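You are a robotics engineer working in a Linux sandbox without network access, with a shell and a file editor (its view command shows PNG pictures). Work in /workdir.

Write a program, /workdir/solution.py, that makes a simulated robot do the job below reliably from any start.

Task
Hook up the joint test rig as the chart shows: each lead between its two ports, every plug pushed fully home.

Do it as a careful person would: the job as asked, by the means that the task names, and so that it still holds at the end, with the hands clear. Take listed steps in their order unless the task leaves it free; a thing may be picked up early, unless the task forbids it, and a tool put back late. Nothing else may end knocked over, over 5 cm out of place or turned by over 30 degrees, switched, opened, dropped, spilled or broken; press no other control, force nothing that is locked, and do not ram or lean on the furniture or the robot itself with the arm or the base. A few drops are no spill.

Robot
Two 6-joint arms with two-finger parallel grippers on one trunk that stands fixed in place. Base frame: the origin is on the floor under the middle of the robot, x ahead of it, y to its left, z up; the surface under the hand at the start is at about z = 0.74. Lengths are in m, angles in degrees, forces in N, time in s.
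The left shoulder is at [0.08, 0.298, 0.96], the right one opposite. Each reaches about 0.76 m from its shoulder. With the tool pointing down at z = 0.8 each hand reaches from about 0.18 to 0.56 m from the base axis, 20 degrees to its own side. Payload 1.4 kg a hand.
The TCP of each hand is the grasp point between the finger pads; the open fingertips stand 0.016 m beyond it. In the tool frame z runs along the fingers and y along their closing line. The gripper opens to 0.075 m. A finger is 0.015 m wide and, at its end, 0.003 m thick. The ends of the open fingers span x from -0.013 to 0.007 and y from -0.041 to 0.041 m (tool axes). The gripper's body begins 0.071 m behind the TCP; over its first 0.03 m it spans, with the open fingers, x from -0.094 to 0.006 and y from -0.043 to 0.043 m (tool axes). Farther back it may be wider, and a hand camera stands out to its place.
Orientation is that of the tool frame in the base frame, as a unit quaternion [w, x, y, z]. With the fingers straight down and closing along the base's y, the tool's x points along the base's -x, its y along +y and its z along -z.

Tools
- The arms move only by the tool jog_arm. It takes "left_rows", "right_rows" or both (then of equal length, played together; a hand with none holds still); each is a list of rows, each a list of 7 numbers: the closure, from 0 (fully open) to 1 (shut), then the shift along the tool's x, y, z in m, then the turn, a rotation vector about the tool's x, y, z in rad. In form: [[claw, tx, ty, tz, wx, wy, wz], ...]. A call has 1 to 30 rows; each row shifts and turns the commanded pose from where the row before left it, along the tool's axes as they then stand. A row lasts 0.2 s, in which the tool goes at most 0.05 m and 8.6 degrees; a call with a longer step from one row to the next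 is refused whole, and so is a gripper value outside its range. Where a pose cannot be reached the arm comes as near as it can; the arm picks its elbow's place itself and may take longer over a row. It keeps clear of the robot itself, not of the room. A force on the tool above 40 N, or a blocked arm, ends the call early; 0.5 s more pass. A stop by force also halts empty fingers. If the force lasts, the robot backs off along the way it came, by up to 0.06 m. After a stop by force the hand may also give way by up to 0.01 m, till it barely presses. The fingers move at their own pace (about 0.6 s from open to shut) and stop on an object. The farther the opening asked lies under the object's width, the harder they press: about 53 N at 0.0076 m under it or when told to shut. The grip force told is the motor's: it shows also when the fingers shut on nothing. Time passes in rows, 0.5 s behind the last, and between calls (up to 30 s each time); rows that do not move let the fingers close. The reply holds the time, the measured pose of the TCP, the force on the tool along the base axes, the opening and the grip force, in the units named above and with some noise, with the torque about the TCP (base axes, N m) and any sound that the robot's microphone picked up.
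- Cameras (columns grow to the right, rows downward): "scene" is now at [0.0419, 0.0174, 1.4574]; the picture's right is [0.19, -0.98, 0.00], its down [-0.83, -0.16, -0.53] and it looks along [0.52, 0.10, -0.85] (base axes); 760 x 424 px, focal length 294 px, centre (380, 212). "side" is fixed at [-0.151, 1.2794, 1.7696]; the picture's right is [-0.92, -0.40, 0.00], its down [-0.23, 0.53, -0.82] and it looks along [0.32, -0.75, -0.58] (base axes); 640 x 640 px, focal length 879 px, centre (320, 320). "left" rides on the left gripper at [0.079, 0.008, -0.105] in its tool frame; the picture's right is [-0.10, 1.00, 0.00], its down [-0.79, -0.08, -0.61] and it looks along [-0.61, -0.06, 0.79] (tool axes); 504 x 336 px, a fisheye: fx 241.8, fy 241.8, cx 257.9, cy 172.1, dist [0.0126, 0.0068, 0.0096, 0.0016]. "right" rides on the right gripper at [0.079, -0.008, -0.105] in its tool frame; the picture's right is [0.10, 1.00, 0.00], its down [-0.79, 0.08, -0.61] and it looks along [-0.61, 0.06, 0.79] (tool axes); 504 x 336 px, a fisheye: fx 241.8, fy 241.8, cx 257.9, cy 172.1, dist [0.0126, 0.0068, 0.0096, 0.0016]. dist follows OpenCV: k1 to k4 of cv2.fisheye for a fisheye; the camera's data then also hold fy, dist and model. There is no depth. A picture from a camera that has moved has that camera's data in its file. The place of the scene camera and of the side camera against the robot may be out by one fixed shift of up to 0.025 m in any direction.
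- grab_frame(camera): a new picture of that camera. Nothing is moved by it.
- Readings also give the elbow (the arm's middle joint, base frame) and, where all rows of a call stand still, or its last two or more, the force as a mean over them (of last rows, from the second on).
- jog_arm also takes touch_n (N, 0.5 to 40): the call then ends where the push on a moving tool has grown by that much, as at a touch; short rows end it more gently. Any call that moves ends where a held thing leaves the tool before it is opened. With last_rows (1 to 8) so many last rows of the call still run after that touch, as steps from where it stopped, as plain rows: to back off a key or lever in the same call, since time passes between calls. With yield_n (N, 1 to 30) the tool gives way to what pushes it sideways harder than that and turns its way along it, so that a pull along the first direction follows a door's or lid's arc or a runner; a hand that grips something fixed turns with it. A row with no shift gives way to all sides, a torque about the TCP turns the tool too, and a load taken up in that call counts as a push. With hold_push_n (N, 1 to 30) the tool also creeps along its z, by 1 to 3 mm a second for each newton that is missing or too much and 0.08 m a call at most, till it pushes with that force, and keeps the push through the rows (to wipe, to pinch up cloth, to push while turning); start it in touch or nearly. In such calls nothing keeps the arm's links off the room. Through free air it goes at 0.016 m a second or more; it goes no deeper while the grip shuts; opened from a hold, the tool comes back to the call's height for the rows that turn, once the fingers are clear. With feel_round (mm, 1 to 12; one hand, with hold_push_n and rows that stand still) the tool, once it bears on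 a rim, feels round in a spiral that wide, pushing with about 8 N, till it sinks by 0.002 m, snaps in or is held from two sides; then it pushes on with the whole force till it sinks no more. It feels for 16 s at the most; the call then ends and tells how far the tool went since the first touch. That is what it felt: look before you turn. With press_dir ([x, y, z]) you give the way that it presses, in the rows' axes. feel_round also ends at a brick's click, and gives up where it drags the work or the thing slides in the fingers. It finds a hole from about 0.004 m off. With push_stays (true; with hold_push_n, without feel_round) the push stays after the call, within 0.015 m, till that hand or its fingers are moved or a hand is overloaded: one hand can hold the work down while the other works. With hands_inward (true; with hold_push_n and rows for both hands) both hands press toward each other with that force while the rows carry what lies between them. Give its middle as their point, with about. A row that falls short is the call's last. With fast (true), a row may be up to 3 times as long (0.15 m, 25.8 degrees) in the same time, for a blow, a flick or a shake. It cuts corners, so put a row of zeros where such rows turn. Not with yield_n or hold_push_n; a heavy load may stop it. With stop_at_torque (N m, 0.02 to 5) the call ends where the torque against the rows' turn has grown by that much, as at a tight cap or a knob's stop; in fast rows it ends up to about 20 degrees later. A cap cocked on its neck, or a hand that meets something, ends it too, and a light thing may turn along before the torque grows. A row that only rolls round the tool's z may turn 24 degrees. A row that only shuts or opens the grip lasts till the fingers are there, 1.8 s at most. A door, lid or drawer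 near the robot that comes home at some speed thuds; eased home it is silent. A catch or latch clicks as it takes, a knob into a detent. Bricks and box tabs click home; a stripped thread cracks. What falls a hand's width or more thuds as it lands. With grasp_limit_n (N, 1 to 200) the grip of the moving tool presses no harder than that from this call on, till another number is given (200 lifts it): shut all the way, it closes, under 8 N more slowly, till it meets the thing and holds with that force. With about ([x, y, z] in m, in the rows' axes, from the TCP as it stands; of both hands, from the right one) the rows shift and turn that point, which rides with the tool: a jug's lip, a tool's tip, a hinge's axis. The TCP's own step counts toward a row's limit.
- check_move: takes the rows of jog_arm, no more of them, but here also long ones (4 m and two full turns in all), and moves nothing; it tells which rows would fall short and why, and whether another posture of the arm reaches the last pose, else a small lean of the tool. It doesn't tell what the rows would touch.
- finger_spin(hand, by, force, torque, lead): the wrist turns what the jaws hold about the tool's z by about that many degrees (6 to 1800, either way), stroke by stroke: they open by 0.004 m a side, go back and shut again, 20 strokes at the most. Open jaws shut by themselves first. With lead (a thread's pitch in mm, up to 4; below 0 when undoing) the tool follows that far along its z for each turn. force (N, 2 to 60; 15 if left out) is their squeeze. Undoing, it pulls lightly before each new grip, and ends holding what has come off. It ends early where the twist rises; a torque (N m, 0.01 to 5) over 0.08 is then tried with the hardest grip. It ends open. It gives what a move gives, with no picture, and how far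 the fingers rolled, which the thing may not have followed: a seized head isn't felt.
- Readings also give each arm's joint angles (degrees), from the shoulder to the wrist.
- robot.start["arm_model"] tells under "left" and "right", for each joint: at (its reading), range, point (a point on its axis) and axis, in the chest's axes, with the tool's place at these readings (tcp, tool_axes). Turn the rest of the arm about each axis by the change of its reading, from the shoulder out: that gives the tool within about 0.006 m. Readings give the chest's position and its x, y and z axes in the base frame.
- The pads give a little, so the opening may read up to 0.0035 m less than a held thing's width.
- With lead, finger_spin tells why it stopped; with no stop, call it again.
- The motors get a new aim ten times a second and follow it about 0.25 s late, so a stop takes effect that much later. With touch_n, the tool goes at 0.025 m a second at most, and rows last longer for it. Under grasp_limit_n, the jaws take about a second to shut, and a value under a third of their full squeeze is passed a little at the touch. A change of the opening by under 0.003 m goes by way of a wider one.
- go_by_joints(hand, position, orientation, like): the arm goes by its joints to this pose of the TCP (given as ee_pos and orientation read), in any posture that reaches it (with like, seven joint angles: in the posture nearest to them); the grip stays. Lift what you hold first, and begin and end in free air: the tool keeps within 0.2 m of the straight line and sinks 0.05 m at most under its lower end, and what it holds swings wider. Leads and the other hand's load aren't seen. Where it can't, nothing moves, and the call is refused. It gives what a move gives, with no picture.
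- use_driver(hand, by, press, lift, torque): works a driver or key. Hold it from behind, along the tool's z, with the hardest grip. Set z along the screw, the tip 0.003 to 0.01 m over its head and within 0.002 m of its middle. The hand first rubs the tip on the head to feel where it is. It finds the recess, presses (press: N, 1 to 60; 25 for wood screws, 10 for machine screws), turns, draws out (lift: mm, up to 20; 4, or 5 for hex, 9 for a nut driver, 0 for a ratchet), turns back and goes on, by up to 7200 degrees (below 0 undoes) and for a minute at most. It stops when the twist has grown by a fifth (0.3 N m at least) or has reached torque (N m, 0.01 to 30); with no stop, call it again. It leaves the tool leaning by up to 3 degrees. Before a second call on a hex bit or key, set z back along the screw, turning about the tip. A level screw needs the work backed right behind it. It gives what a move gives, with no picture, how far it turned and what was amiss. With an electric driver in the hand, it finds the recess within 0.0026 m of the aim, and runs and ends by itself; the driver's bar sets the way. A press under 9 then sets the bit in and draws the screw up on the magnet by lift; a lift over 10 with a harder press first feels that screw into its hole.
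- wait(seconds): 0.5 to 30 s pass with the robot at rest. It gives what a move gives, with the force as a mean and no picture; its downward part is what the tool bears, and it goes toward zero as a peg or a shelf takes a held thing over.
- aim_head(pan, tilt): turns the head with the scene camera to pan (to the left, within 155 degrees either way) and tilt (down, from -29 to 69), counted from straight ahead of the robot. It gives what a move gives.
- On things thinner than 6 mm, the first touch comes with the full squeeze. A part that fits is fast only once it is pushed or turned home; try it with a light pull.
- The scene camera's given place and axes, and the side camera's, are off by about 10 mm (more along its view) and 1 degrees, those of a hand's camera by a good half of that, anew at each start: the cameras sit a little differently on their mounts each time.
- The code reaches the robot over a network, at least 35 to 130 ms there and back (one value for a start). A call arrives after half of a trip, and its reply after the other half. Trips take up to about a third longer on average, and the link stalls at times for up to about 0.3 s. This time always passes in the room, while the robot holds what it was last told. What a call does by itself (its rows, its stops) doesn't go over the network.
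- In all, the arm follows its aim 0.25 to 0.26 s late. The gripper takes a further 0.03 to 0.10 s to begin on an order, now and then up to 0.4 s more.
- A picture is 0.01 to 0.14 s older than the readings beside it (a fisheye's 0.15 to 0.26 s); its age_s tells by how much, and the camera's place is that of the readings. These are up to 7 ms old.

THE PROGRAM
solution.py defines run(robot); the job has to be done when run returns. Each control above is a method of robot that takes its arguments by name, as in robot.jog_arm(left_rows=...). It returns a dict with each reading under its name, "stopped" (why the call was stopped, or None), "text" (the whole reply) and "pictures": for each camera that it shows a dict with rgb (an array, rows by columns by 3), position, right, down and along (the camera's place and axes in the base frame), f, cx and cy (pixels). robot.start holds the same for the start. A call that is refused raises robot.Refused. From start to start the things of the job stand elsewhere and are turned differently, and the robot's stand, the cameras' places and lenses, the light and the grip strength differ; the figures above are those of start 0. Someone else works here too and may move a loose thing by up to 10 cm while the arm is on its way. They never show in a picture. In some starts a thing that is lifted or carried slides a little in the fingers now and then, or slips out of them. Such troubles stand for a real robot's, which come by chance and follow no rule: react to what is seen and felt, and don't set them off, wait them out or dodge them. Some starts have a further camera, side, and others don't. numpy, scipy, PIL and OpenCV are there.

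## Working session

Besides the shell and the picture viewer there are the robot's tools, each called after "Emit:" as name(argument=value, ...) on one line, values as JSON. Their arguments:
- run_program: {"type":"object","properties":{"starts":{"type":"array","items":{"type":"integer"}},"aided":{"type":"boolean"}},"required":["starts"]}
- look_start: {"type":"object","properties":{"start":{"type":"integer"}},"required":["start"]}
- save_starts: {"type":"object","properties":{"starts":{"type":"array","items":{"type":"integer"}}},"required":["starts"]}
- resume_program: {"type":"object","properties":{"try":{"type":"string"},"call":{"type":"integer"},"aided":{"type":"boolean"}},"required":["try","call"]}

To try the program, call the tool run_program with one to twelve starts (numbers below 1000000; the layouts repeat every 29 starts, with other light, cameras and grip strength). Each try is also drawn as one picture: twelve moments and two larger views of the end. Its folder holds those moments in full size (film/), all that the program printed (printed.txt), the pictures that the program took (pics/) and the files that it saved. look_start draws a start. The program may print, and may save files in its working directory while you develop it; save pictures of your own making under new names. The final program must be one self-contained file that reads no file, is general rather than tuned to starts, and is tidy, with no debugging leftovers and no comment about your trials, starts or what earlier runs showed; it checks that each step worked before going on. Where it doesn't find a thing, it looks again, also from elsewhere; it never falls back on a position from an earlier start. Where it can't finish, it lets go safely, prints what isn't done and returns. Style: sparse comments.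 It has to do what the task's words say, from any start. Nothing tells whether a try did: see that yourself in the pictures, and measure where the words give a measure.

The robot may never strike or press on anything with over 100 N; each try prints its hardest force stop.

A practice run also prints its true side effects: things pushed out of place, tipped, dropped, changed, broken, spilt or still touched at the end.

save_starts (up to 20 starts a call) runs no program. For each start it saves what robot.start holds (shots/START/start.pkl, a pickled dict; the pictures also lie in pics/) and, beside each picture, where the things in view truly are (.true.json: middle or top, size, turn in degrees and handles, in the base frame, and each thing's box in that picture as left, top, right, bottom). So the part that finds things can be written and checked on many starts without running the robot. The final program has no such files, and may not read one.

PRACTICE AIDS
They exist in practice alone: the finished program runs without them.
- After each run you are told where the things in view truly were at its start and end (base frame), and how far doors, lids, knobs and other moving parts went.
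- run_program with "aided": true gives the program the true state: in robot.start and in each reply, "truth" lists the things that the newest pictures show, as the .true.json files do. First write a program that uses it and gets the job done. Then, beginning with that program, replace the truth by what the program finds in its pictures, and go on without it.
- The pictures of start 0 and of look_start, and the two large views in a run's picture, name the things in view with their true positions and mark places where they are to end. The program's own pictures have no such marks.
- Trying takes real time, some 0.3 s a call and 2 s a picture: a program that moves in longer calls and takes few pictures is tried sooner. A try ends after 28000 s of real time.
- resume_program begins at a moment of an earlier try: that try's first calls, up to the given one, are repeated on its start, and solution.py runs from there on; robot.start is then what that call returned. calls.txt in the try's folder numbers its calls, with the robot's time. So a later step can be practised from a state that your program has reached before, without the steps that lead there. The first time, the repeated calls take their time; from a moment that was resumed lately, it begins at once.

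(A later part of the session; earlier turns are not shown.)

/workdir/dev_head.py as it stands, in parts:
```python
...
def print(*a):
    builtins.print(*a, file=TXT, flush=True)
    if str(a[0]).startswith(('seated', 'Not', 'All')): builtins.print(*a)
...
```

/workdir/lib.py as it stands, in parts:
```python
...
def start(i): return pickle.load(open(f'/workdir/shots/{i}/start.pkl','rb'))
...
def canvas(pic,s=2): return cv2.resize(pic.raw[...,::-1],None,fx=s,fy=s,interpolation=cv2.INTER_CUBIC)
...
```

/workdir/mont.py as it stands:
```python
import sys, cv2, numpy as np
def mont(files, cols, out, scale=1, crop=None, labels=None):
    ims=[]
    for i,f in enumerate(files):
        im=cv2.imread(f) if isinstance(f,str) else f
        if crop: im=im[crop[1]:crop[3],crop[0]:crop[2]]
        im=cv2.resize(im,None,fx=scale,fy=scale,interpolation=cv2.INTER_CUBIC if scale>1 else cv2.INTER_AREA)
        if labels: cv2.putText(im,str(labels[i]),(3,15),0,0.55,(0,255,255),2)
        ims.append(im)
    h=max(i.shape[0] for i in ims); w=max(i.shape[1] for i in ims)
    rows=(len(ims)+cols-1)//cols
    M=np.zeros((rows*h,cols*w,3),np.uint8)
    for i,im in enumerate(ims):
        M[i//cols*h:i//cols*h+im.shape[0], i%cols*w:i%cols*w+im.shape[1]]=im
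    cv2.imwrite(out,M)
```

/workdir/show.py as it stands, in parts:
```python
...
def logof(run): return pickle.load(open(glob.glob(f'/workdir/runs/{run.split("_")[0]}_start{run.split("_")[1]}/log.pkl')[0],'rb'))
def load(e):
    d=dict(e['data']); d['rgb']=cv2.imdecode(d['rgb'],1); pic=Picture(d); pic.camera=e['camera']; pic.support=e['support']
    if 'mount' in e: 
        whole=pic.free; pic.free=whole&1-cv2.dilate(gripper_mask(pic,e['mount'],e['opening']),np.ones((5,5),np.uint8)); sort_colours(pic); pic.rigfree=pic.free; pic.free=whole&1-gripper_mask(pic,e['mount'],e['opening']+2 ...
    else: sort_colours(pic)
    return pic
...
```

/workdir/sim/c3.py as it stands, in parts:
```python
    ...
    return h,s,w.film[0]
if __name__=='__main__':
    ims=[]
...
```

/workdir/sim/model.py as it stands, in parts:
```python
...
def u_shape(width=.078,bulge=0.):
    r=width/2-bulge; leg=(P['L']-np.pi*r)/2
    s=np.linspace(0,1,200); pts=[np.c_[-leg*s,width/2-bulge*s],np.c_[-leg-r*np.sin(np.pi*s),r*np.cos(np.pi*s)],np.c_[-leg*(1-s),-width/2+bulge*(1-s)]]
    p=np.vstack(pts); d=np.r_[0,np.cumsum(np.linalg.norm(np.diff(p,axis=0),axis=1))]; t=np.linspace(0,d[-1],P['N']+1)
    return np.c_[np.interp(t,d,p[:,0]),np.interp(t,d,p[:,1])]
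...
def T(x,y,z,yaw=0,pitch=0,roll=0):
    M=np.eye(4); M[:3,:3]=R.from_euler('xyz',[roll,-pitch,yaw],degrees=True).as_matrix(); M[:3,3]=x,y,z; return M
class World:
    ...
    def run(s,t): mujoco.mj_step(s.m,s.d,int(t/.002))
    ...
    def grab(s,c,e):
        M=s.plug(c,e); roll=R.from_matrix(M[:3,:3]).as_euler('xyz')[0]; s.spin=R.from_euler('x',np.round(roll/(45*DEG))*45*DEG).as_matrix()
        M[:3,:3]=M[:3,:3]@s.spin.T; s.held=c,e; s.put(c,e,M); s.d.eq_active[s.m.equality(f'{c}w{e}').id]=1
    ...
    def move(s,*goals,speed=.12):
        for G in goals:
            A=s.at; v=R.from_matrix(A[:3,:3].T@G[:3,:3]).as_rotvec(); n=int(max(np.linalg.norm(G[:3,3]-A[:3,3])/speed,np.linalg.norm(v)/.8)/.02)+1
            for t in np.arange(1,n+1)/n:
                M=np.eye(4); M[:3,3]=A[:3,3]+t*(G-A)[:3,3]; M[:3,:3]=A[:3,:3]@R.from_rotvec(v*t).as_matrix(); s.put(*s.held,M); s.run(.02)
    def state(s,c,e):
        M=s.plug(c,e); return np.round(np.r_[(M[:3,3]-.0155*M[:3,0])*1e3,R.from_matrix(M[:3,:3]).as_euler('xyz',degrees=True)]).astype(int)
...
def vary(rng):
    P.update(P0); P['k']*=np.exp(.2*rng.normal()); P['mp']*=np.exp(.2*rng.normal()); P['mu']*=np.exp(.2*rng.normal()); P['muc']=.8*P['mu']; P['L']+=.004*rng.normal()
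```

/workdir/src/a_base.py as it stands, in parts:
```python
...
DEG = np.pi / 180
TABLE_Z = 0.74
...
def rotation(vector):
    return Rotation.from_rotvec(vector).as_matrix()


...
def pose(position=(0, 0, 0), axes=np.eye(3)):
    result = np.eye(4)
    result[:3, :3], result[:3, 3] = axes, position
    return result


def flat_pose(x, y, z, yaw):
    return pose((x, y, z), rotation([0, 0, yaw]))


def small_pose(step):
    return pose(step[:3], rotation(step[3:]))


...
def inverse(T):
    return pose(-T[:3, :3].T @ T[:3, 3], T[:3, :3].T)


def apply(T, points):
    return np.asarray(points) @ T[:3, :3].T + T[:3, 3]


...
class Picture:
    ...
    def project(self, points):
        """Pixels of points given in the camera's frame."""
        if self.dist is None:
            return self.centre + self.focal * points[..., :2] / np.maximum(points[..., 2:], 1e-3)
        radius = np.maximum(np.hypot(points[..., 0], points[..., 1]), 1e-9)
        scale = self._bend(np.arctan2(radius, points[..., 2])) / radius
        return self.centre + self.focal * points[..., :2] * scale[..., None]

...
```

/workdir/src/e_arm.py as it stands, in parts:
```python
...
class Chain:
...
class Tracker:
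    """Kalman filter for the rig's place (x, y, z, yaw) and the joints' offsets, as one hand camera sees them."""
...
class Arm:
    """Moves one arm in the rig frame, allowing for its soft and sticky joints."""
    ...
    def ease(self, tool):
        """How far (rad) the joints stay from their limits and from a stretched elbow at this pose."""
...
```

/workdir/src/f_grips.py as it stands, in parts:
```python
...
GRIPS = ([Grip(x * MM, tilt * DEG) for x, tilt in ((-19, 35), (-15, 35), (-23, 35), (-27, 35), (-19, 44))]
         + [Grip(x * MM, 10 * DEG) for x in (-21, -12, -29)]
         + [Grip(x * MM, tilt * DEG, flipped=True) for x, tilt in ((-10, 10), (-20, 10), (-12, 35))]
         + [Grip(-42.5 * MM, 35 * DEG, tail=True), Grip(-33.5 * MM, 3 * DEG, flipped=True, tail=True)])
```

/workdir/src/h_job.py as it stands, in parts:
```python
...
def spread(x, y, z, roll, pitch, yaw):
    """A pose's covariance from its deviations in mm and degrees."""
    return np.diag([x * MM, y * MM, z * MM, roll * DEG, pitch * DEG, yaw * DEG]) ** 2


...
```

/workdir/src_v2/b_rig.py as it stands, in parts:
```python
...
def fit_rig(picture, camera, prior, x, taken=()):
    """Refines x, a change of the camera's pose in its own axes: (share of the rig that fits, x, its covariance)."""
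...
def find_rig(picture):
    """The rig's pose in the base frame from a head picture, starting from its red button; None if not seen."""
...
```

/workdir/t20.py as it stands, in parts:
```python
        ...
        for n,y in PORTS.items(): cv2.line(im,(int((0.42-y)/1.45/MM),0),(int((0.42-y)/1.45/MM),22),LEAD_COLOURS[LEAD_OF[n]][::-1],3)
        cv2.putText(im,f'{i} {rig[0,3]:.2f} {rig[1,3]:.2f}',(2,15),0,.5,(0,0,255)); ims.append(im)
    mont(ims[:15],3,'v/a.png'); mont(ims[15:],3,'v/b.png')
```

Emit:
run_program(starts=[2,3,7,8,10,11,12,13,14,15,17,18])

```text
start 2: the program ran to its end; ended at 5 s after 4 calls; force stops 0; side effects: none; picture: runs/020_start2/film.png
truly, at the start (base frame, m): orange lead middle [0.307, 0.061, 0.744]; orange plug middle [0.425, 0.123, 0.748], turned -80.0 degrees; orange plug middle [0.439, 0.045, 0.748], turned -80.0 degrees; green lead middle [0.283, -0.133, 0.745]; green plug middle [0.373, -0.035, 0.749], turned -62.0 degrees; green plug middle [0.422, -0.125, 0.748], turned -69.0 degrees; grey lead middle [0.362, 0.286, 0.744]; grey plug middle [0.488, 0.244, 0.748], turned -126.0 degrees; grey plug middle [0.441, 0.179, 0.748], turned -126.0 degrees; yellow lead middle [0.307, -0.247, 0.744]; yellow plug middle [0.439, -0.253, 0.748], turned -110.0 degrees; yellow plug middle [0.411, -0.328, 0.748], turned -110.0 degrees; blue lead middle [0.356, -0.045, 0.744]; blue plug middle [0.484, -0.006, 0.748], turned -91.0 degrees; blue plug middle [0.48, -0.085, 0.748], turned -86.0 degrees; manifold middle [0.308, -0.498, 0.746], turned -80.0 degrees
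truly, at the end (base frame, m): orange lead middle [0.307, 0.061, 0.744]; orange plug middle [0.425, 0.123, 0.748], turned -80.0 degrees; orange plug middle [0.439, 0.045, 0.748], turned -80.0 degrees; green lead middle [0.283, -0.133, 0.745]; green plug middle [0.373, -0.035, 0.749], turned -62.0 degrees; green plug middle [0.422, -0.125, 0.748], turned -69.0 degrees; grey lead middle [0.362, 0.286, 0.744]; grey plug middle [0.488, 0.244, 0.748], turned -126.0 degrees; grey plug middle [0.441, 0.179, 0.748], turned -126.0 degrees; yellow lead middle [0.307, -0.247, 0.744]; yellow plug middle [0.439, -0.253, 0.748], turned -110.0 degrees; yellow plug middle [0.411, -0.328, 0.748], turned -110.0 degrees; blue lead middle [0.356, -0.045, 0.744]; blue plug middle [0.484, -0.006, 0.748], turned -91.0 degrees; blue plug middle [0.48, -0.085, 0.748], turned -86.0 degrees; teal t-shirt middle [0.244, 0.553, 0.773]

start 3: the program ran to its end; ended at 5 s after 4 calls; force stops 0; side effects: none; picture: runs/020_start3/film.png
truly, at the start (base frame, m): orange lead middle [0.344, 0.022, 0.748]; orange plug middle [0.457, 0.092, 0.748], turned -81.0 degrees; orange plug middle [0.471, 0.013, 0.748], turned -78.0 degrees; green lead middle [0.273, -0.007, 0.745]; green plug middle [0.402, 0.015, 0.749], turned -100.0 degrees; green plug middle [0.394, -0.068, 0.748], turned -99.0 degrees; grey lead middle [0.287, 0.152, 0.744]; grey plug middle [0.394, 0.23, 0.748], turned -71.0 degrees; grey plug middle [0.419, 0.154, 0.748], turned -71.0 degrees; yellow lead middle [0.306, -0.133, 0.744]; yellow plug middle [0.439, -0.122, 0.748], turned -103.0 degrees; yellow plug middle [0.42, -0.2, 0.748], turned -103.0 degrees; blue lead middle [0.344, 0.013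, 0.744]; blue plug middle [0.471, 0.052, 0.748], turned -91.0 degrees; blue plug middle [0.47, -0.028, 0.748], turned -91.0 degrees; manifold middle [0.308, -0.448, 0.746], turned -80.0 degrees
truly, at the end (base frame, m): orange lead middle [0.344, 0.022, 0.748]; orange plug middle [0.457, 0.092, 0.748], turned -81.0 degrees; orange plug middle [0.471, 0.013, 0.748], turned -78.0 degrees; green lead middle [0.273, -0.007, 0.745]; green plug middle [0.402, 0.015, 0.749], turned -100.0 degrees; green plug middle [0.394, -0.068, 0.748], turned -99.0 degrees; grey lead middle [0.287, 0.152, 0.744]; grey plug middle [0.394, 0.23, 0.748], turned -71.0 degrees; grey plug middle [0.419, 0.154, 0.748], turned -71.0 degrees; yellow lead middle [0.306, -0.133, 0.744]; yellow plug middle [0.439, -0.122, 0.748], turned -103.0 degrees; yellow plug middle [0.42, -0.2, 0.748], turned -103.0 degrees; blue lead middle [0.344, 0.013, 0.744]; blue plug middle [0.471, 0.052, 0.748], turned -91.0 degrees; blue plug middle [0.47, -0.028, 0.748], turned -91.0 degrees; manifold middle [0.308, -0.448, 0.746], turned -80.0 degrees

start 7: the program ran to its end; ended at 5 s after 4 calls; force stops 0; side effects: none; picture: runs/020_start7/film.png
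truly, at the start (base frame, m): orange lead middle [0.291, 0.17, 0.744]; orange plug middle [0.424, 0.16, 0.748], turned -112.0 degrees; orange plug middle [0.394, 0.086, 0.748], turned -112.0 degrees; green lead middle [0.269, 0.031, 0.743]; green plug middle [0.397, -0.001, 0.748], turned -122.0 degrees; green plug middle [0.355, -0.069, 0.748], turned -122.0 degrees; grey lead middle [0.315, 0.33, 0.744]; grey plug middle [0.448, 0.329, 0.748], turned -108.0 degrees; grey plug middle [0.423, 0.253, 0.748], turned -108.0 degrees; yellow lead middle [0.353, -0.252, 0.744]; yellow plug middle [0.486, -0.249, 0.748], turned -106.0 degrees; yellow plug middle [0.463, -0.326, 0.748], turned -106.0 degrees; blue lead middle [0.366, -0.102, 0.747]; blue plug middle [0.487, -0.057, 0.748], turned -86.0 degrees; blue plug middle [0.493, -0.137, 0.748], turned -86.0 degrees; manifold middle [0.308, -0.448, 0.746], turned -80.0 degrees
truly, at the end (base frame, m): orange lead middle [0.291, 0.17, 0.744]; orange plug middle [0.424, 0.16, 0.748], turned -112.0 degrees; orange plug middle [0.394, 0.086, 0.748], turned -112.0 degrees; green lead middle [0.269, 0.031, 0.743]; green plug middle [0.397, -0.001, 0.748], turned -122.0 degrees; green plug middle [0.355, -0.069, 0.748], turned -122.0 degrees; grey lead middle [0.315, 0.33, 0.744]; grey plug middle [0.448, 0.329, 0.748], turned -108.0 degrees; grey plug middle [0.423, 0.253, 0.748], turned -108.0 degrees; yellow lead middle [0.353, -0.252, 0.744]; yellow plug middle [0.486, -0.249, 0.748], turned -106.0 degrees; yellow plug middle [0.463, -0.326, 0.748], turned -106.0 degrees; blue lead middle [0.366, -0.102, 0.747]; blue plug middle [0.487, -0.057, 0.748], turned -86.0 degrees; blue plug middle [0.493, -0.137, 0.748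], turned -86.0 degrees; manifold middle [0.308, -0.448, 0.746], turned -80.0 degrees

start 8: the program ran to its end; ended at 5 s after 4 calls; force stops 0; side effects: none; picture: runs/020_start8/film.png
truly, at the start (base frame, m): orange lead middle [0.307, 0.196, 0.746]; orange plug middle [0.432, 0.23, 0.748], turned -93.0 degrees; orange plug middle [0.434, 0.153, 0.748], turned -92.0 degrees; green lead middle [0.243, -0.015, 0.744]; green plug middle [0.367, 0.033, 0.748], turned -86.0 degrees; green plug middle [0.372, -0.046, 0.748], turned -86.0 degrees; grey lead middle [0.265, 0.285, 0.745]; grey plug middle [0.368, 0.376, 0.748], turned -68.0 degrees; grey plug middle [0.388, 0.303, 0.749], turned -59.0 degrees; yellow lead middle [0.32, -0.168, 0.744]; yellow plug middle [0.453, -0.173, 0.748], turned -110.0 degrees; yellow plug middle [0.426, -0.248, 0.748], turned -110.0 degrees; blue lead middle [0.315, -0.024, 0.752]; blue plug middle [0.438, 0.028, 0.748], turned -88.0 degrees; blue plug middle [0.439, -0.052, 0.748], turned -89.0 degrees; manifold middle [0.258, -0.398, 0.746], turned -80.0 degrees
truly, at the end (base frame, m): orange lead middle [0.307, 0.196, 0.746]; orange plug middle [0.432, 0.23, 0.748], turned -93.0 degrees; orange plug middle [0.434, 0.153, 0.748], turned -92.0 degrees; green lead middle [0.243, -0.015, 0.744]; green plug middle [0.367, 0.033, 0.748], turned -86.0 degrees; green plug middle [0.372, -0.046, 0.748], turned -86.0 degrees; grey lead middle [0.265, 0.285, 0.745]; grey plug middle [0.368, 0.376, 0.748], turned -68.0 degrees; grey plug middle [0.388, 0.303, 0.749], turned -59.0 degrees; yellow lead middle [0.32, -0.168, 0.744]; yellow plug middle [0.453, -0.173, 0.748], turned -110.0 degrees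; yellow plug middle [0.426, -0.248, 0.748], turned -110.0 degrees; blue lead middle [0.315, -0.024, 0.752]; blue plug middle [0.438, 0.028, 0.748], turned -88.0 degrees; blue plug middle [0.439, -0.052, 0.748], turned -89.0 degrees; manifold middle [0.258, -0.398, 0.746], turned -80.0 degrees

start 10: the program ran to its end; ended at 5 s after 4 calls; force stops 0; side effects: none; picture: runs/020_start10/film.png
truly, at the start (base frame, m): orange lead middle [0.312, 0.109, 0.745]; orange plug middle [0.446, 0.102, 0.749], turned -109.0 degrees; orange plug middle [0.417, 0.027, 0.748], turned -111.0 degrees; green lead middle [0.322, -0.126, 0.745]; green plug middle [0.444, -0.075, 0.748], turned -85.0 degrees; green plug middle [0.452, -0.155, 0.748], turned -85.0 degrees; grey lead middle [0.315, 0.203, 0.745]; grey plug middle [0.398, 0.307, 0.748], turned -56.0 degrees; grey plug middle [0.441, 0.241, 0.748], turned -56.0 degrees; yellow lead middle [0.34, -0.234, 0.744]; yellow plug middle [0.468, -0.2, 0.748], turned -93.0 degrees; yellow plug middle [0.464, -0.28, 0.748], turned -93.0 degrees; blue lead middle [0.361, -0.086, 0.744]; blue plug middle [0.483, -0.035, 0.748], turned -85.0 degrees; blue plug middle [0.49, -0.115, 0.748], turned -85.0 degrees; manifold middle [0.308, -0.448, 0.746], turned -80.0 degrees
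truly, at the end (base frame, m): orange lead middle [0.312, 0.109, 0.745]; orange plug middle [0.446, 0.102, 0.749], turned -109.0 degrees; orange plug middle [0.417, 0.027, 0.748], turned -111.0 degrees; green lead middle [0.322, -0.126, 0.745]; green plug middle [0.444, -0.075, 0.748], turned -85.0 degrees; green plug middle [0.452, -0.155, 0.748], turned -85.0 degrees; grey lead middle [0.315, 0.203, 0.745]; grey plug middle [0.398, 0.307, 0.748], turned -56.0 degrees; grey plug middle [0.441, 0.241, 0.748], turned -56.0 degrees; yellow lead middle [0.34, -0.234, 0.744]; yellow plug middle [0.468, -0.2, 0.748], turned -93.0 degrees; yellow plug middle [0.464, -0.28, 0.748], turned -93.0 degrees; blue lead middle [0.361, -0.086, 0.744]; blue plug middle [0.483, -0.035, 0.748], turned -85.0 degrees; blue plug middle [0.49, -0.115, 0.748], turned -85.0 degrees; manifold middle [0.308, -0.448, 0.746], turned -80.0 degrees

start 11: the program ran to its end; ended at 5 s after 4 calls; force stops 0; side effects: none; picture: runs/020_start11/film.png
truly, at the start (base frame, m): orange lead middle [0.305, 0.184, 0.744]; orange plug middle [0.438, 0.179, 0.748], turned -110.0 degrees; orange plug middle [0.41, 0.103, 0.748], turned -110.0 degrees; green lead middle [0.281, -0.04, 0.745]; green plug middle [0.405, 0.005, 0.748], turned -88.0 degrees; green plug middle [0.409, -0.075, 0.749], turned -89.0 degrees; grey lead middle [0.349, 0.292, 0.744]; grey plug middle [0.482, 0.302, 0.748], turned -103.0 degrees; grey plug middle [0.463, 0.224, 0.748], turned -103.0 degrees; yellow lead middle [0.36, -0.284, 0.744]; yellow plug middle [0.462, -0.199, 0.748], turned -68.0 degrees; yellow plug middle [0.492, -0.273, 0.748], turned -68.0 degrees; blue lead middle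 [0.369, -0.056, 0.744]; blue plug middle [0.491, -0.003, 0.748], turned -84.0 degrees; blue plug middle [0.499, -0.082, 0.748], turned -84.0 degrees; manifold middle [0.308, -0.448, 0.746], turned -80.0 degrees
truly, at the end (base frame, m): orange lead middle [0.305, 0.184, 0.744]; orange plug middle [0.438, 0.179, 0.748], turned -110.0 degrees; orange plug middle [0.41, 0.103, 0.748], turned -110.0 degrees; green lead middle [0.281, -0.04, 0.745]; green plug middle [0.405, 0.005, 0.748], turned -88.0 degrees; green plug middle [0.409, -0.075, 0.749], turned -89.0 degrees; grey lead middle [0.349, 0.292, 0.744]; grey plug middle [0.482, 0.302, 0.748], turned -103.0 degrees; grey plug middle [0.463, 0.224, 0.748], turned -103.0 degrees; yellow lead middle [0.36, -0.284, 0.744]; yellow plug middle [0.462, -0.199, 0.748], turned -68.0 degrees; yellow plug middle [0.492, -0.273, 0.748], turned -68.0 degrees; blue lead middle [0.369, -0.056, 0.744]; blue plug middle [0.491, -0.003, 0.748], turned -84.0 degrees; blue plug middle [0.499, -0.082, 0.748], turned -84.0 degrees; manifold middle [0.308, -0.448, 0.746], turned -80.0 degrees

start 12: the program ran to its end; ended at 4 s after 4 calls; force stops 0; side effects: none; picture: runs/020_start12/film.png
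truly, at the start (base frame, m): orange lead middle [0.354, 0.089, 0.744]; orange plug middle [0.452, 0.179, 0.748], turned -65.0 degrees; orange plug middle [0.486, 0.107, 0.748], turned -65.0 degrees; green lead middle [0.321, -0.124, 0.745]; green plug middle [0.433, -0.078, 0.749], turned -91.0 degrees; green plug middle [0.46, -0.152, 0.748], turned -86.0 degrees; grey lead middle [0.338, 0.317, 0.744]; grey plug middle [0.47, 0.326, 0.748], turned -104.0 degrees; grey plug middle [0.451, 0.248, 0.748], turned -104.0 degrees; yellow lead middle [0.349, -0.265, 0.744]; yellow plug middle [0.48, -0.243, 0.748], turned -98.0 degrees; yellow plug middle [0.469, -0.322, 0.748], turned -98.0 degrees; blue lead middle [0.311, -0.03, 0.745]; blue plug middle [0.42, 0.06, 0.748], turned -66.0 degrees; blue plug middle [0.434, -0.021, 0.748], turned -64.0 degrees; teal t-shirt middle [0.244, 0.603, 0.773]
truly, at the end (base frame, m): orange lead middle [0.354, 0.089, 0.744]; orange plug middle [0.452, 0.179, 0.748], turned -65.0 degrees; orange plug middle [0.486, 0.107, 0.748], turned -65.0 degrees; green lead middle [0.321, -0.124, 0.745]; green plug middle [0.433, -0.078, 0.749], turned -91.0 degrees; green plug middle [0.46, -0.152, 0.748], turned -86.0 degrees; grey lead middle [0.338, 0.317, 0.744]; grey plug middle [0.47, 0.326, 0.748], turned -104.0 degrees; grey plug middle [0.451, 0.248, 0.748], turned -104.0 degrees; yellow lead middle [0.349, -0.265, 0.744]; yellow plug middle [0.48, -0.243, 0.748], turned -98.0 degrees; yellow plug middle [0.469, -0.322, 0.748], turned -98.0 degrees; blue lead middle [0.311, -0.03, 0.745]; blue plug middle [0.42, 0.06, 0.748], turned -66.0 degrees; blue plug middle [0.434, -0.021, 0.748], turned -64.0 degrees; manifold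 middle [0.308, -0.448, 0.746], turned -80.0 degrees

start 13: the program ran to its end; ended at 5 s after 4 calls; force stops 0; side effects: none; picture: runs/020_start13/film.png
truly, at the start (base frame, m): orange lead middle [0.262, 0.224, 0.744]; orange plug middle [0.395, 0.214, 0.748], turned -112.0 degrees; orange plug middle [0.365, 0.14, 0.748], turned -112.0 degrees; green lead middle [0.261, -0.083, 0.745]; green plug middle [0.367, 0.001, 0.749], turned -69.0 degrees; green plug middle [0.394, -0.086, 0.748], turned -73.0 degrees; grey lead middle [0.269, 0.384, 0.744]; grey plug middle [0.401, 0.377, 0.748], turned -111.0 degrees; grey plug middle [0.373, 0.302, 0.748], turned -111.0 degrees; yellow lead middle [0.284, -0.244, 0.744]; yellow plug middle [0.389, -0.163, 0.748], turned -70.0 degrees; yellow plug middle [0.416, -0.238, 0.748], turned -70.0 degrees; blue lead middle [0.311, 0.003, 0.744]; blue plug middle [0.428, 0.063, 0.748], turned -81.0 degrees; blue plug middle [0.442, -0.015, 0.748], turned -78.0 degrees; manifold middle [0.258, -0.398, 0.746], turned -80.0 degrees
truly, at the end (base frame, m): orange lead middle [0.262, 0.224, 0.744]; orange plug middle [0.395, 0.214, 0.748], turned -112.0 degrees; orange plug middle [0.365, 0.14, 0.748], turned -112.0 degrees; green lead middle [0.261, -0.083, 0.745]; green plug middle [0.367, 0.001, 0.749], turned -69.0 degrees; green plug middle [0.394, -0.086, 0.748], turned -73.0 degrees; grey lead middle [0.269, 0.384, 0.744]; grey plug middle [0.401, 0.377, 0.748], turned -111.0 degrees; grey plug middle [0.373, 0.302, 0.748], turned -111.0 degrees; yellow lead middle [0.284, -0.244, 0.744]; yellow plug middle [0.389, -0.163, 0.748], turned -70.0 degrees; yellow plug middle [0.416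, -0.238, 0.748], turned -70.0 degrees; blue lead middle [0.311, 0.003, 0.744]; blue plug middle [0.428, 0.063, 0.748], turned -81.0 degrees; blue plug middle [0.442, -0.015, 0.748], turned -78.0 degrees; manifold middle [0.258, -0.398, 0.746], turned -80.0 degrees

start 14: the program ran to its end; ended at 5 s after 4 calls; force stops 0; side effects: none; picture: runs/020_start14/film.png
truly, at the start (base frame, m): orange lead middle [0.276, 0.039, 0.747]; orange plug middle [0.401, 0.083, 0.749], turned -89.0 degrees; orange plug middle [0.404, 0.01, 0.748], turned -85.0 degrees; green lead middle [0.344, -0.107, 0.744]; green plug middle [0.472, -0.07, 0.748], turned -91.0 degrees; green plug middle [0.47, -0.15, 0.748], turned -91.0 degrees; grey lead middle [0.355, 0.149, 0.745]; grey plug middle [0.459, 0.235, 0.748], turned -65.0 degrees; grey plug middle [0.482, 0.167, 0.749], turned -63.0 degrees; yellow lead middle [0.257, -0.215, 0.743]; yellow plug middle [0.389, -0.195, 0.748], turned -99.0 degrees; yellow plug middle [0.376, -0.274, 0.748], turned -99.0 degrees; blue lead middle [0.351, 0.063, 0.745]; blue plug middle [0.474, 0.104, 0.748], turned -88.0 degrees; blue plug middle [0.48, 0.036, 0.748], turned -86.0 degrees; manifold middle [0.308, -0.448, 0.746], turned -80.0 degrees
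truly, at the end (base frame, m): orange lead middle [0.276, 0.039, 0.747]; orange plug middle [0.401, 0.083, 0.749], turned -89.0 degrees; orange plug middle [0.404, 0.01, 0.748], turned -85.0 degrees; green lead middle [0.344, -0.107, 0.744]; green plug middle [0.472, -0.07, 0.748], turned -91.0 degrees; green plug middle [0.47, -0.15, 0.748], turned -91.0 degrees; grey lead middle [0.355, 0.149, 0.745]; grey plug middle [0.459, 0.235, 0.748], turned -65.0 degrees; grey plug middle [0.482, 0.167, 0.749], turned -63.0 degrees; yellow lead middle [0.257, -0.215, 0.743]; yellow plug middle [0.389, -0.195, 0.748], turned -99.0 degrees; yellow plug middle [0.376, -0.274, 0.748], turned -99.0 degrees; blue lead middle [0.351, 0.063, 0.745]; blue plug middle [0.474, 0.104, 0.748], turned -88.0 degrees; blue plug middle [0.48, 0.036, 0.748], turned -86.0 degrees; manifold middle [0.308, -0.448, 0.746], turned -80.0 degrees

start 15: the program ran to its end; ended at 5 s after 4 calls; force stops 0; side effects: none; picture: runs/020_start15/film.png
truly, at the start (base frame, m): orange lead middle [0.351, 0.104, 0.744]; orange plug middle [0.467, 0.169, 0.748], turned -78.0 degrees; orange plug middle [0.483, 0.091, 0.748], turned -78.0 degrees; green lead middle [0.273, -0.053, 0.745]; green plug middle [0.402, -0.014, 0.749], turned -89.0 degrees; green plug middle [0.398, -0.097, 0.748], turned -92.0 degrees; grey lead middle [0.281, 0.235, 0.744]; grey plug middle [0.406, 0.277, 0.748], turned -89.0 degrees; grey plug middle [0.407, 0.197, 0.748], turned -89.0 degrees; yellow lead middle [0.263, -0.272, 0.743]; yellow plug middle [0.376, -0.201, 0.748], turned -76.0 degrees; yellow plug middle [0.396, -0.278, 0.748], turned -76.0 degrees; blue lead middle [0.365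, -0.026, 0.744]; blue plug middle [0.495, 0.001, 0.748], turned -96.0 degrees; blue plug middle [0.486, -0.079, 0.748], turned -96.0 degrees; manifold middle [0.308, -0.448, 0.746], turned -80.0 degrees
truly, at the end (base frame, m): orange lead middle [0.351, 0.104, 0.744]; orange plug middle [0.467, 0.169, 0.748], turned -78.0 degrees; orange plug middle [0.483, 0.091, 0.748], turned -78.0 degrees; green lead middle [0.273, -0.053, 0.745]; green plug middle [0.402, -0.014, 0.749], turned -89.0 degrees; green plug middle [0.398, -0.097, 0.748], turned -92.0 degrees; grey lead middle [0.281, 0.235, 0.744]; grey plug middle [0.406, 0.277, 0.748], turned -89.0 degrees; grey plug middle [0.407, 0.197, 0.748], turned -89.0 degrees; yellow lead middle [0.263, -0.272, 0.743]; yellow plug middle [0.376, -0.201, 0.748], turned -76.0 degrees; yellow plug middle [0.396, -0.278, 0.748], turned -76.0 degrees; blue lead middle [0.365, -0.026, 0.744]; blue plug middle [0.495, 0.001, 0.748], turned -96.0 degrees; blue plug middle [0.486, -0.079, 0.748], turned -96.0 degrees; manifold middle [0.308, -0.448, 0.746], turned -80.0 degrees

start 17: the program ran to its end; ended at 4 s after 4 calls; force stops 0; side effects: none; picture: runs/020_start17/film.png
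truly, at the start (base frame, m): orange lead middle [0.302, 0.177, 0.745]; orange plug middle [0.424, 0.232, 0.749], turned -82.0 degrees; orange plug middle [0.432, 0.152, 0.748], turned -83.0 degrees; green lead middle [0.302, -0.017, 0.744]; green plug middle [0.418, 0.048, 0.748], turned -78.0 degrees; green plug middle [0.434, -0.03, 0.748], turned -78.0 degrees; grey lead middle [0.374, 0.242, 0.744]; grey plug middle [0.501, 0.281, 0.748], turned -90.0 degrees; grey plug middle [0.5, 0.201, 0.748], turned -90.0 degrees; yellow lead middle [0.309, -0.246, 0.744]; yellow plug middle [0.417, -0.169, 0.748], turned -72.0 degrees; yellow plug middle [0.441, -0.245, 0.748], turned -72.0 degrees; blue lead middle [0.38, 0.132, 0.753]; blue plug middle [0.502, 0.127, 0.749], turned -101.0 degrees; blue plug middle [0.486, 0.049, 0.748], turned -102.0 degrees; teal t-shirt middle [0.244, 0.653, 0.773]
truly, at the end (base frame, m): orange lead middle [0.302, 0.177, 0.745]; orange plug middle [0.424, 0.232, 0.749], turned -82.0 degrees; orange plug middle [0.432, 0.152, 0.748], turned -83.0 degrees; green lead middle [0.302, -0.017, 0.744]; green plug middle [0.418, 0.048, 0.748], turned -78.0 degrees; green plug middle [0.434, -0.03, 0.748], turned -78.0 degrees; grey lead middle [0.374, 0.242, 0.744]; grey plug middle [0.501, 0.281, 0.748], turned -90.0 degrees; grey plug middle [0.5, 0.201, 0.748], turned -90.0 degrees; yellow lead middle [0.309, -0.246, 0.744]; yellow plug middle [0.417, -0.169, 0.748], turned -72.0 degrees; yellow plug middle [0.441, -0.245, 0.748], turned -72.0 degrees; blue lead middle [0.38, 0.132, 0.753]; blue plug middle [0.502, 0.127, 0.749], turned -101.0 degrees; blue plug middle [0.486, 0.049, 0.748], turned -102.0 degrees; manifold middle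 [0.308, -0.398, 0.746], turned -80.0 degrees

start 18: the program ran to its end; ended at 5 s after 4 calls; force stops 0; side effects: none; picture: runs/020_start18/film.png
truly, at the start (base frame, m): orange lead middle [0.261, 0.072, 0.743]; orange plug middle [0.391, 0.099, 0.748], turned -96.0 degrees; orange plug middle [0.383, 0.02, 0.748], turned -96.0 degrees; green lead middle [0.374, -0.111, 0.744]; green plug middle [0.5, -0.07, 0.748], turned -89.0 degrees; green plug middle [0.501, -0.15, 0.748], turned -89.0 degrees; grey lead middle [0.337, 0.216, 0.744]; grey plug middle [0.469, 0.232, 0.748], turned -101.0 degrees; grey plug middle [0.454, 0.153, 0.748], turned -101.0 degrees; yellow lead middle [0.357, -0.274, 0.744]; yellow plug middle [0.473, -0.209, 0.748], turned -78.0 degrees; yellow plug middle [0.489, -0.287, 0.748], turned -78.0 degrees; blue lead middle [0.36, 0.066, 0.746]; blue plug middle [0.492, 0.066, 0.748], turned -110.0 degrees; blue plug middle [0.464, -0.008, 0.748], turned -110.0 degrees; manifold middle [0.308, -0.448, 0.746], turned -80.0 degrees
truly, at the end (base frame, m): orange lead middle [0.261, 0.072, 0.743]; orange plug middle [0.391, 0.099, 0.748], turned -96.0 degrees; orange plug middle [0.383, 0.02, 0.748], turned -96.0 degrees; green lead middle [0.374, -0.111, 0.744]; green plug middle [0.5, -0.07, 0.748], turned -89.0 degrees; green plug middle [0.501, -0.15, 0.748], turned -89.0 degrees; grey lead middle [0.337, 0.216, 0.744]; grey plug middle [0.469, 0.232, 0.748], turned -101.0 degrees; grey plug middle [0.454, 0.153, 0.748], turned -101.0 degrees; yellow lead middle [0.357, -0.274, 0.744]; yellow plug middle [0.473, -0.209, 0.748], turned -78.0 degrees; yellow plug middle [0.489, -0.287, 0.748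], turned -78.0 degrees; blue lead middle [0.36, 0.066, 0.746]; blue plug middle [0.492, 0.066, 0.748], turned -110.0 degrees; blue plug middle [0.464, -0.008, 0.748], turned -110.0 degrees; manifold middle [0.308, -0.448, 0.746], turned -80.0 degrees
```

```bash
cd /workdir && python - <<'E'
from show import *
out={}
for f in sorted(glob.glob('runs/020_start*/head.pkl')):
    d,t=pickle.load(open(f,'rb')); i=int(f.split('start')[1].split('/')[0]); pic=Picture(d); rig=find_rig(pic); cam=inverse(rig)@pic.given
    s,step,_=fit_rig(pic,cam,spread(8,8,8,1,1,1),np.zeros(6)); out[i]=(d,cam@small_pose(step),rig)
for r in ['019_0','019_1','019_4','019_5','019_6','019_16','016_9']:
    e=logof(r)[0]; d=dict(e['data']); d['rgb']=cv2.imdecode(d['rgb'],1); out[int(r.split('_')[1])]=(d,e['camera'],find_rig(Picture(d)))
pickle.dump(out,open('clean.pkl','wb'))
ims=[]
for i in sorted(out):
    d,cam,rig=out[i]; pic=Picture(d); s=1.3; im=canvas(pic,s); u=(pic.project(apply(inverse(cam),[-.13,.02,0]))*s).astype(int); im=im[u[1]-int(60*s):u[1]+int(100*s),u[0]-int(165*s):u[0]+int(165*s)].copy()
    cv2.putText(im,f"{i} {rig[0,3]:.2f} {rig[1,3]:.2f}",(2,15),0,.55,(255,255,0)); ims.append(im)
mont(ims,4,'v/a.png')
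E
```

```text
(no output)
```

View /workdir/v/a.png

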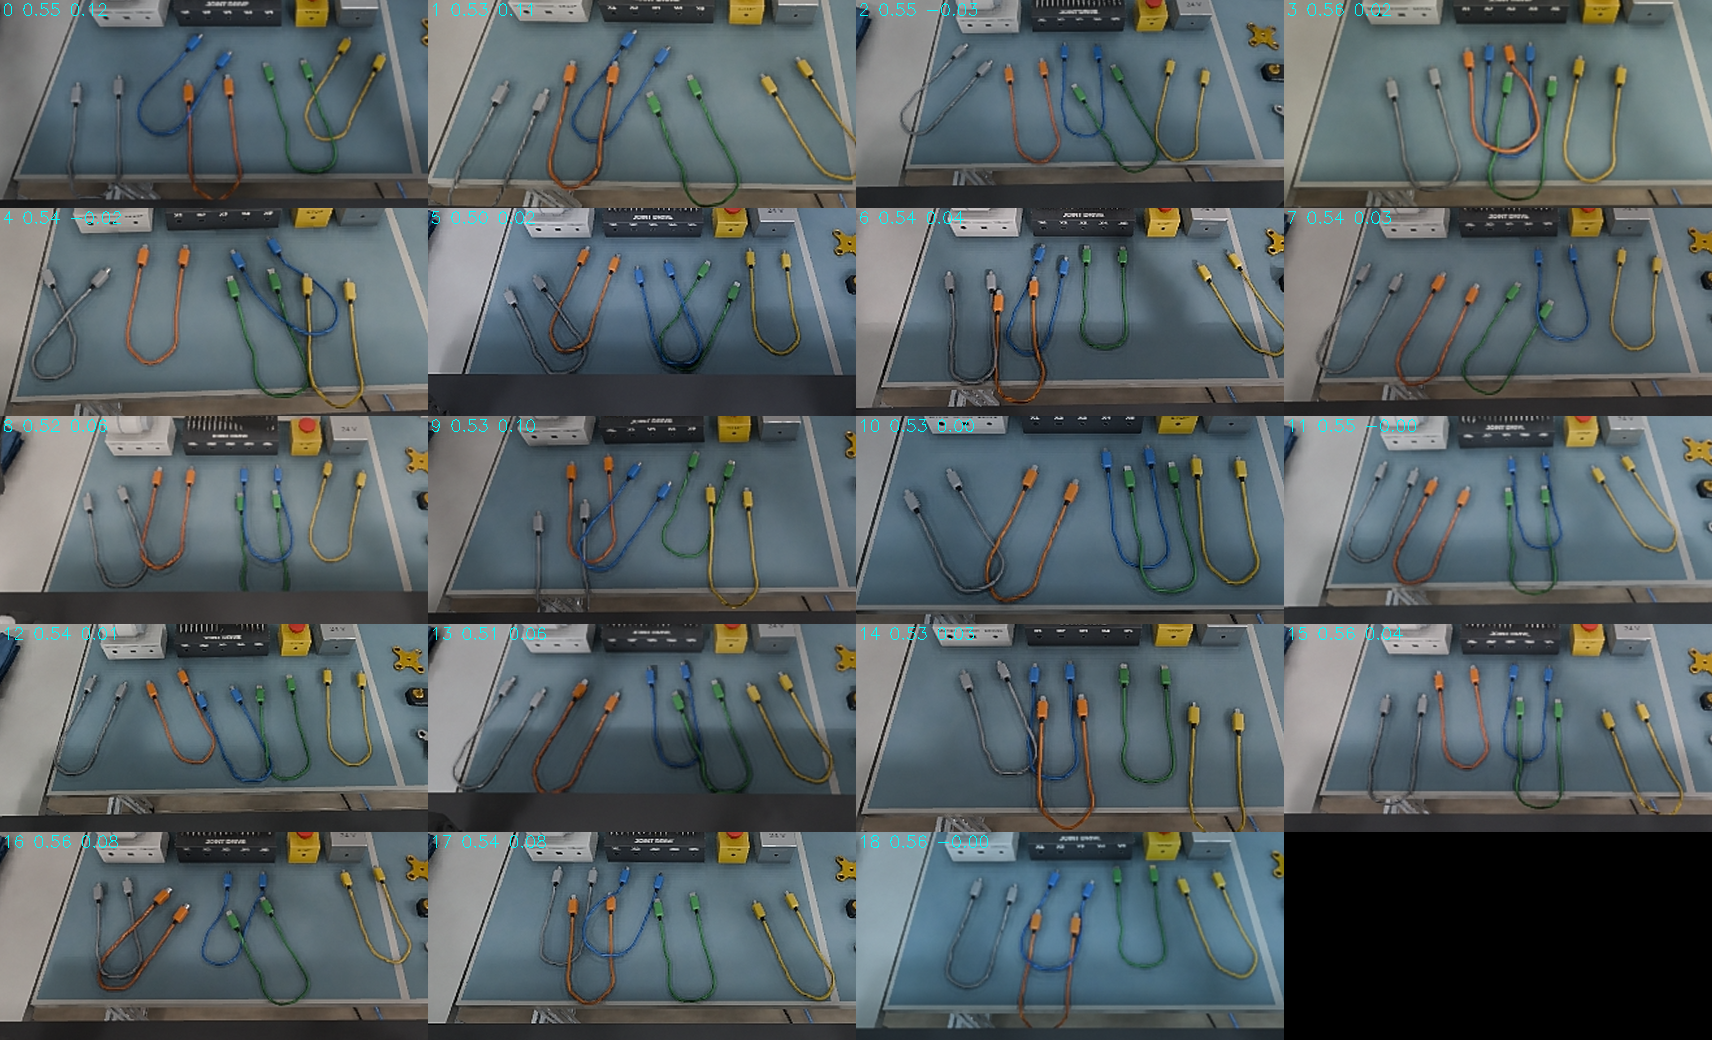

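```bash
cd /workdir && cat > t40.py <<'E'
from lib import *
class FakeRobot:
    def __init__(s,i): s.start=start(i)
s0=start(0)
arms=[]
for side in('left','right'):
    a=Arm.__new__(Arm); a.side=side; a.sign=1 if side=='left' else -1; a.chain=Chain(s0,side); arms.append(a)
held=inverse(GRIPS[0].tool)
def at(x,y,z,yaw,pitch): return pose((x,y,z),rotation([0,0,yaw*DEG])@rotation([0,-pitch*DEG,0]))@GRIPS[0].tool
if __name__=='__main__':
  a=arms[0]; a.tracker=Tracker(a.chain,flat_pose(0,0,TABLE_Z,0))
  ys=np.arange(-.2,.51,.05); print('           y ',' '.join(f'{y*100:4.0f}' for y in ys))
  for z,pitch,xs in((.008,0,(.3,.35,.4,.45,.5)),(.035,0,(.5,.55)),(.15,0,(.4,.45)),(.3,15,(.38,.42,.46)),(.3,25,(.38,.42,.46)),(.44,40,(.42,.46,.5)),(.51,40,(.38,.42,.46,.5)),(.51,50,(.38,.42,.46,.5)),(.51,60,(.38,.42,.46,.5))):
    for x in xs:
      for yaw in (0,-30) if z>.4 else (0,):
        print(f'z{z:.2f} p{pitch} x{x:.2f} {yaw:3d}',' '.join(f'{a.ease(at(x,y,z,yaw,pitch))/DEG:4.0f}'.replace(' -57','   .') for y in ys))
E
python t40.py
```

```text
           y   -20  -15  -10   -5   -0    5   10   15   20   25   30   35   40   45   50
z0.01 p0 x0.30   0   -2   24   43   57   52   40   29   19   11    5    3    5   11   19   29
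z0.01 p0 x0.35   0  -13   18   37   52   58   46   36   27   20   16   14   16   20   27   36
z0.01 p0 x0.40   0    .    8   29   44   57   54   45   37   31   27   26   27   31   37   45
z0.01 p0 x0.45   0    .   -9   17   34   48   59   55   48   43   39   38   39   43   48   55
z0.01 p0 x0.50   0    .    .    1   21   35   47   56   60   55   52   51   52   55   60   56
z0.04 p0 x0.50   0    .    .   -1   20   34   46   55   61   56   53   52   53   56   61   55
z0.04 p0 x0.55   0    .    .    .    1   19   31   41   48   53   56   57   56   53   48   41
z0.15 p0 x0.40   0    .  -15   14   32   45   56   58   50   45   42   41   42   45   50   58
z0.15 p0 x0.45   0    .    .    0   21   35   47   56   60   55   52   51   52   55   60   56
z0.30 p15 x0.38   0    .    .   -1   20   35   43   46   49   50   51   52   51   50   49   46
z0.30 p15 x0.42   0    .    .   -9   15   30   41   50   53   54   55   56   55   54   53   50
z0.30 p15 x0.46   0    .    .  -26    6   23   35   44   51   56   58   58   58   56   51   44
z0.30 p25 x0.38   0    .   -9   17   34   39   43   47   50   45   42   41   42   45   50   47
z0.30 p25 x0.42   0    .  -17   13   30   43   47   52   54   49   46   45   46   49   54   52
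z0.30 p25 x0.46   0    .    .    6   25   38   49   55   59   54   51   51   51   54   59   55
z0.44 p40 x0.42   0    .    .   -5   16   30   37   43   51   58   58   56   58   58   51   43
z0.44 p40 x0.42 -30   -4   16   29   39   46   52   56   58   58   50   38   28   21   17    4
z0.44 p40 x0.46   0    .    .  -13   11   25   36   44   50   54   56   57   56   54   50   44
z0.44 p40 x0.46 -30  -17    8   22   33   41   47   51   53   54   51   41   32   25   20    4
z0.44 p40 x0.50   0    .    .  -33    3   19   30   38   44   49   51   52   51   49   45   38
z0.44 p40 x0.50 -30    .   -3   14   25   34   40   44   47   47   46   43   35   29   18   -0
z0.51 p40 x0.38   0    .    .    .  -20    5   19   28   35   39   42   42   42   39   35   28
z0.51 p40 x0.38 -30    .  -11    8   20   28   34   38   40   40   38   34   24    9    .    .
z0.51 p40 x0.42   0    .    .    .  -26    2   16   25   32   36   39   40   39   36   32   25
z0.51 p40 x0.42 -30    .  -23    2   15   24   30   34   36   37   35   31   24   12   -9    .
z0.51 p40 x0.46   0    .    .    .    .   -4   11   21   28   32   35   36   35   32   28   21
z0.51 p40 x0.46 -30    .    .   -8    8   17   24   29   31   32   30   27   20    9  -10    .
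z0.51 p40 x0.50   0    .    .    .    .  -16    3   14   22   26   29   30   29   26   22   14
z0.51 p40 x0.50 -30    .    .  -29   -3    9   17   22   24   25   24   20   13    2  -20    .
z0.51 p50 x0.38   0    .    .   -0   18   23   27   32   40   51   50   49   50   51   40   32
z0.51 p50 x0.38 -30   -1   17   29   38   45   50   53   55   53   43   28   17    9    4    .
z0.51 p50 x0.42   0    .    .   -5   14   27   33   39   47   52   54   55   54   52   47   39
z0.51 p50 x0.42 -30   -9   11   24   34   41   47   50   52   53   46   33   23   15    9   -1
z0.51 p50 x0.46   0    .    .  -14    9   22   32   40   45   49   51   51   51   49   45   40
z0.51 p50 x0.46 -30  -27    3   18   28   36   42   45   48   48   47   37   28   20   13    7
z0.51 p50 x0.50   0    .    .    .   -0   15   26   34   40   44   46   47   46   44   40   34
z0.51 p50 x0.50 -30    .   -9    9   21   29   35   39   42   42   42   39   31   24   18    3
z0.51 p60 x0.38   0  -22    9   16   19   22   26   31   39   49   44   42   44   49   39   31
z0.51 p60 x0.38 -30   20   34   44   53   59   59   54   49   47   42   27   15    8    1    .
z0.51 p60 x0.42   0    .    2   21   24   28   32   38   47   56   52   51   52   56   47   38
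z0.51 p60 x0.42 -30   14   29   40   48   55   60   59   57   56   45   32   22   14    8    4
z0.51 p60 x0.46   0    .   -8   14   29   33   38   44   52   61   59   58   59   61   52   44
z0.51 p60 x0.46 -30    6   22   34   43   50   55   59   61   59   47   36   27   19   12    8
z0.51 p60 x0.50   0    .  -26    5   22   33   42   49   54   57   59   60   59   57   54   49
z0.51 p60 x0.50 -30   -6   14   27   36   44   49   53   56   57   49   39   30   23   17   12
```

```bash
cd /workdir/sim && cat > c4.py <<'E'
from model import *
import multiprocessing as mp, itertools
Y=.15
def path(d,x,yaw,pitch,out=20,back=-.1,zh=.51):
    return [(x,-d,zh,yaw,pitch),(x,-d,zh-.07,yaw,pitch),(min(back,x-.03),-.2*d,.3,out,20),(back,.01,.15,out,0),(-.06,0,.06)]
def trial(a):
    P_,seed=a; rng=np.random.default_rng(seed); vary(rng); y0=Y+rng.uniform(-.3,.05); yaw=rng.uniform(-33,33)
    w=World([('green',rng.uniform(-.18,-.09),y0,yaw*DEG,.009,u_shape(.078,rng.uniform(0,.01)))]); w.grab('green',0); x,y=w.at[:2,3]
    w.move(T(min(x,-.07),y,.088,yaw),T(-.12,y,.25,0,30),T(-.126,y,.51,0,50),speed=.2)
    for i,p in enumerate(P_):
        w.move(T(p[0],p[1]+Y,*p[2:]),speed=.1)
        if i==0: w.run(1.5); h=w.state('green',1)
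    w.move(T(-.04,Y,.035),T(0,Y,.035)); w.run(.5); s=w.state('green',1); s[1]-=150; h[1]-=150
    return h,s
def report(tag,r): print(tag,'hang',r[0][0][:3],'|',' | '.join(f'{s[0]:4d} {s[1]:4d} r{s[3]:4d} y{s[5]:4d}' for h,s in r),flush=True)
if __name__=='__main__':
    with mp.Pool(2) as pool:
        for x,yaw,d in itertools.product((-.04,-.08),(0,-25,25),(.05,.09,.13,.17)):
            report(f'x{x} yaw{yaw:3d} d{d}',pool.map(trial,[(path(d,x,yaw,55),i) for i in range(4)]))
E
time python c4.py
```

```text
x-0.04 yaw  0 d0.05 hang [-78 -49  78] | -102  -40 r   0 y   8 |  -14 -112 r   0 y -26 |  -56  -61 r   0 y  -9 |  -71  -47 r   0 y   5
x-0.04 yaw  0 d0.09 hang [  12 -230  118] | -107  -84 r 180 y -85 |  -64  -91 r   0 y -26 |  -67  -87 r   0 y -23 |  -49  -91 r   0 y  -7
x-0.04 yaw  0 d0.13 hang [ -88 -134   76] |  -78 -118 r   0 y -36 |  -37 -144 r   0 y -32 | -137  -61 r   0 y -25 | -136  -95 r   0 y -43
x-0.04 yaw  0 d0.17 hang [-120 -102   87] |  -55 -187 r   0 y -49 |  -34 -187 r   0 y -38 | -105 -110 r   0 y -38 | -111 -112 r   0 y -34
x-0.04 yaw-25 d0.05 hang [-77 -29  78] | -113  -31 r   0 y  19 |  -15  -95 r   0 y -20 |  -61  -52 r   0 y  -5 |  -69  -49 r   0 y   1
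x-0.04 yaw-25 d0.09 hang [  11 -212  114] | -109  -79 r 180 y -85 |  -71  -80 r   0 y -22 |  -73  -78 r   0 y -19 |  -52  -90 r   0 y  -9
x-0.04 yaw-25 d0.13 hang [ -91 -119   77] |  -74  -99 r   0 y -27 |  -38 -138 r   0 y -31 | -112  -67 r-180 y -85 | -141  -91 r   0 y -48
x-0.04 yaw-25 d0.17 hang [-120  -83   89] |  -61 -179 r   0 y -50 |  -35 -179 r   0 y -37 | -109 -100 r   0 y -36 | -121  -99 r   0 y -35
x-0.04 yaw 25 d0.05 hang [-66 -66  78] |  -93  -48 r   0 y  -4 |  -13 -127 r   0 y -35 |  -52  -74 r   0 y -16 |  -70  -50 r   0 y   6
x-0.04 yaw 25 d0.09 hang [  21 -246  123] | -152  -41 r   0 y  -7 |  -64 -104 r   0 y -32 |  -65  -99 r   0 y -25 |  -44  -91 r   0 y  -5
x-0.04 yaw 25 d0.13 hang [ -80 -147   76] |  -65 -134 r   0 y -38 |  -30 -163 r   0 y -34 | -130  -56 r   0 y -15 | -127 -100 r   0 y -39
x-0.04 yaw 25 d0.17 hang [-110 -117   85] |  -48 -201 r   0 y -47 |  -28 -206 r   0 y -41 | -104 -113 r   0 y -39 | -100 -121 r   0 y -30
x-0.08 yaw  0 d0.05 hang [-180   37   96] |  -84  -88 r   0 y -30 | -129  -39 r   0 y  -7 | -152  -54 r   0 y -34 |  -86  -71 r   0 y -15
x-0.08 yaw  0 d0.09 hang [ -70 -163   88] | -138  -22 r 135 y  70 |  -57 -103 r   0 y -29 |  -81 -110 r   0 y -31 | -126 -111 r   0 y -40
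x-0.08 yaw  0 d0.13 hang [ -77 -239  101] |  -70  -86 r   0 y -56 | -140 -107 r   0 y -59 | -100 -127 r   0 y -40 | -163  -81 r   0 y -60
x-0.08 yaw  0 d0.17 hang [-174  -82   94] |  -84 -209 r   0 y -57 | -139 -114 r   0 y -61 |  -84  -93 r   0 y -23 |  -82 -145 r   0 y -29
x-0.08 yaw-25 d0.05 hang [-182   54   99] |  -87  -79 r   0 y -25 | -143  -34 r   0 y   3 | -120  -66 r   0 y -21 |  -89  -73 r   0 y -19
x-0.08 yaw-25 d0.09 hang [ -71 -145   86] | -139    5 r 180 y  11 |  -57  -94 r   0 y -26 |  -81 -103 r   0 y -30 | -135  -95 r   0 y -43
x-0.08 yaw-25 d0.13 hang [ -79 -222   97] |  -38  -83 r   0 y -37 | -133 -102 r   0 y -52 | -106 -114 r   0 y -40 | -149  -89 r   0 y -60
x-0.08 yaw-25 d0.17 hang [-176  -66   97] |  -86 -197 r   0 y -57 | -134 -121 r   0 y -56 |  -93 -104 r   0 y -42 |  -90 -138 r   0 y -30
x-0.08 yaw 25 d0.05 hang [-169   24   93] |  -78 -101 r   0 y -35 | -120  -49 r   0 y -11 |  -97 -100 r   0 y -37 |  -86  -72 r   0 y -11
x-0.08 yaw 25 d0.09 hang [ -61 -180   89] | -188  -79 r   0 y -64 |  -52 -113 r   0 y -29 |  -76 -117 r   0 y -30 | -115 -119 r   0 y -36
x-0.08 yaw 25 d0.13 hang [ -67 -253  103] | -137  -76 r   0 y -43 | -137 -119 r   0 y -56 |  -95 -142 r   0 y -42 | -160  -89 r   0 y -56
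x-0.08 yaw 25 d0.17 hang [-164  -96   92] |  -79 -223 r   0 y -57 | -139 -136 r   0 y -62 | -143  -78 r   0 y -49 |  -75 -155 r   0 y -29
real	2m24.975s
user	4m35.071s
sys	0m0.205s
```

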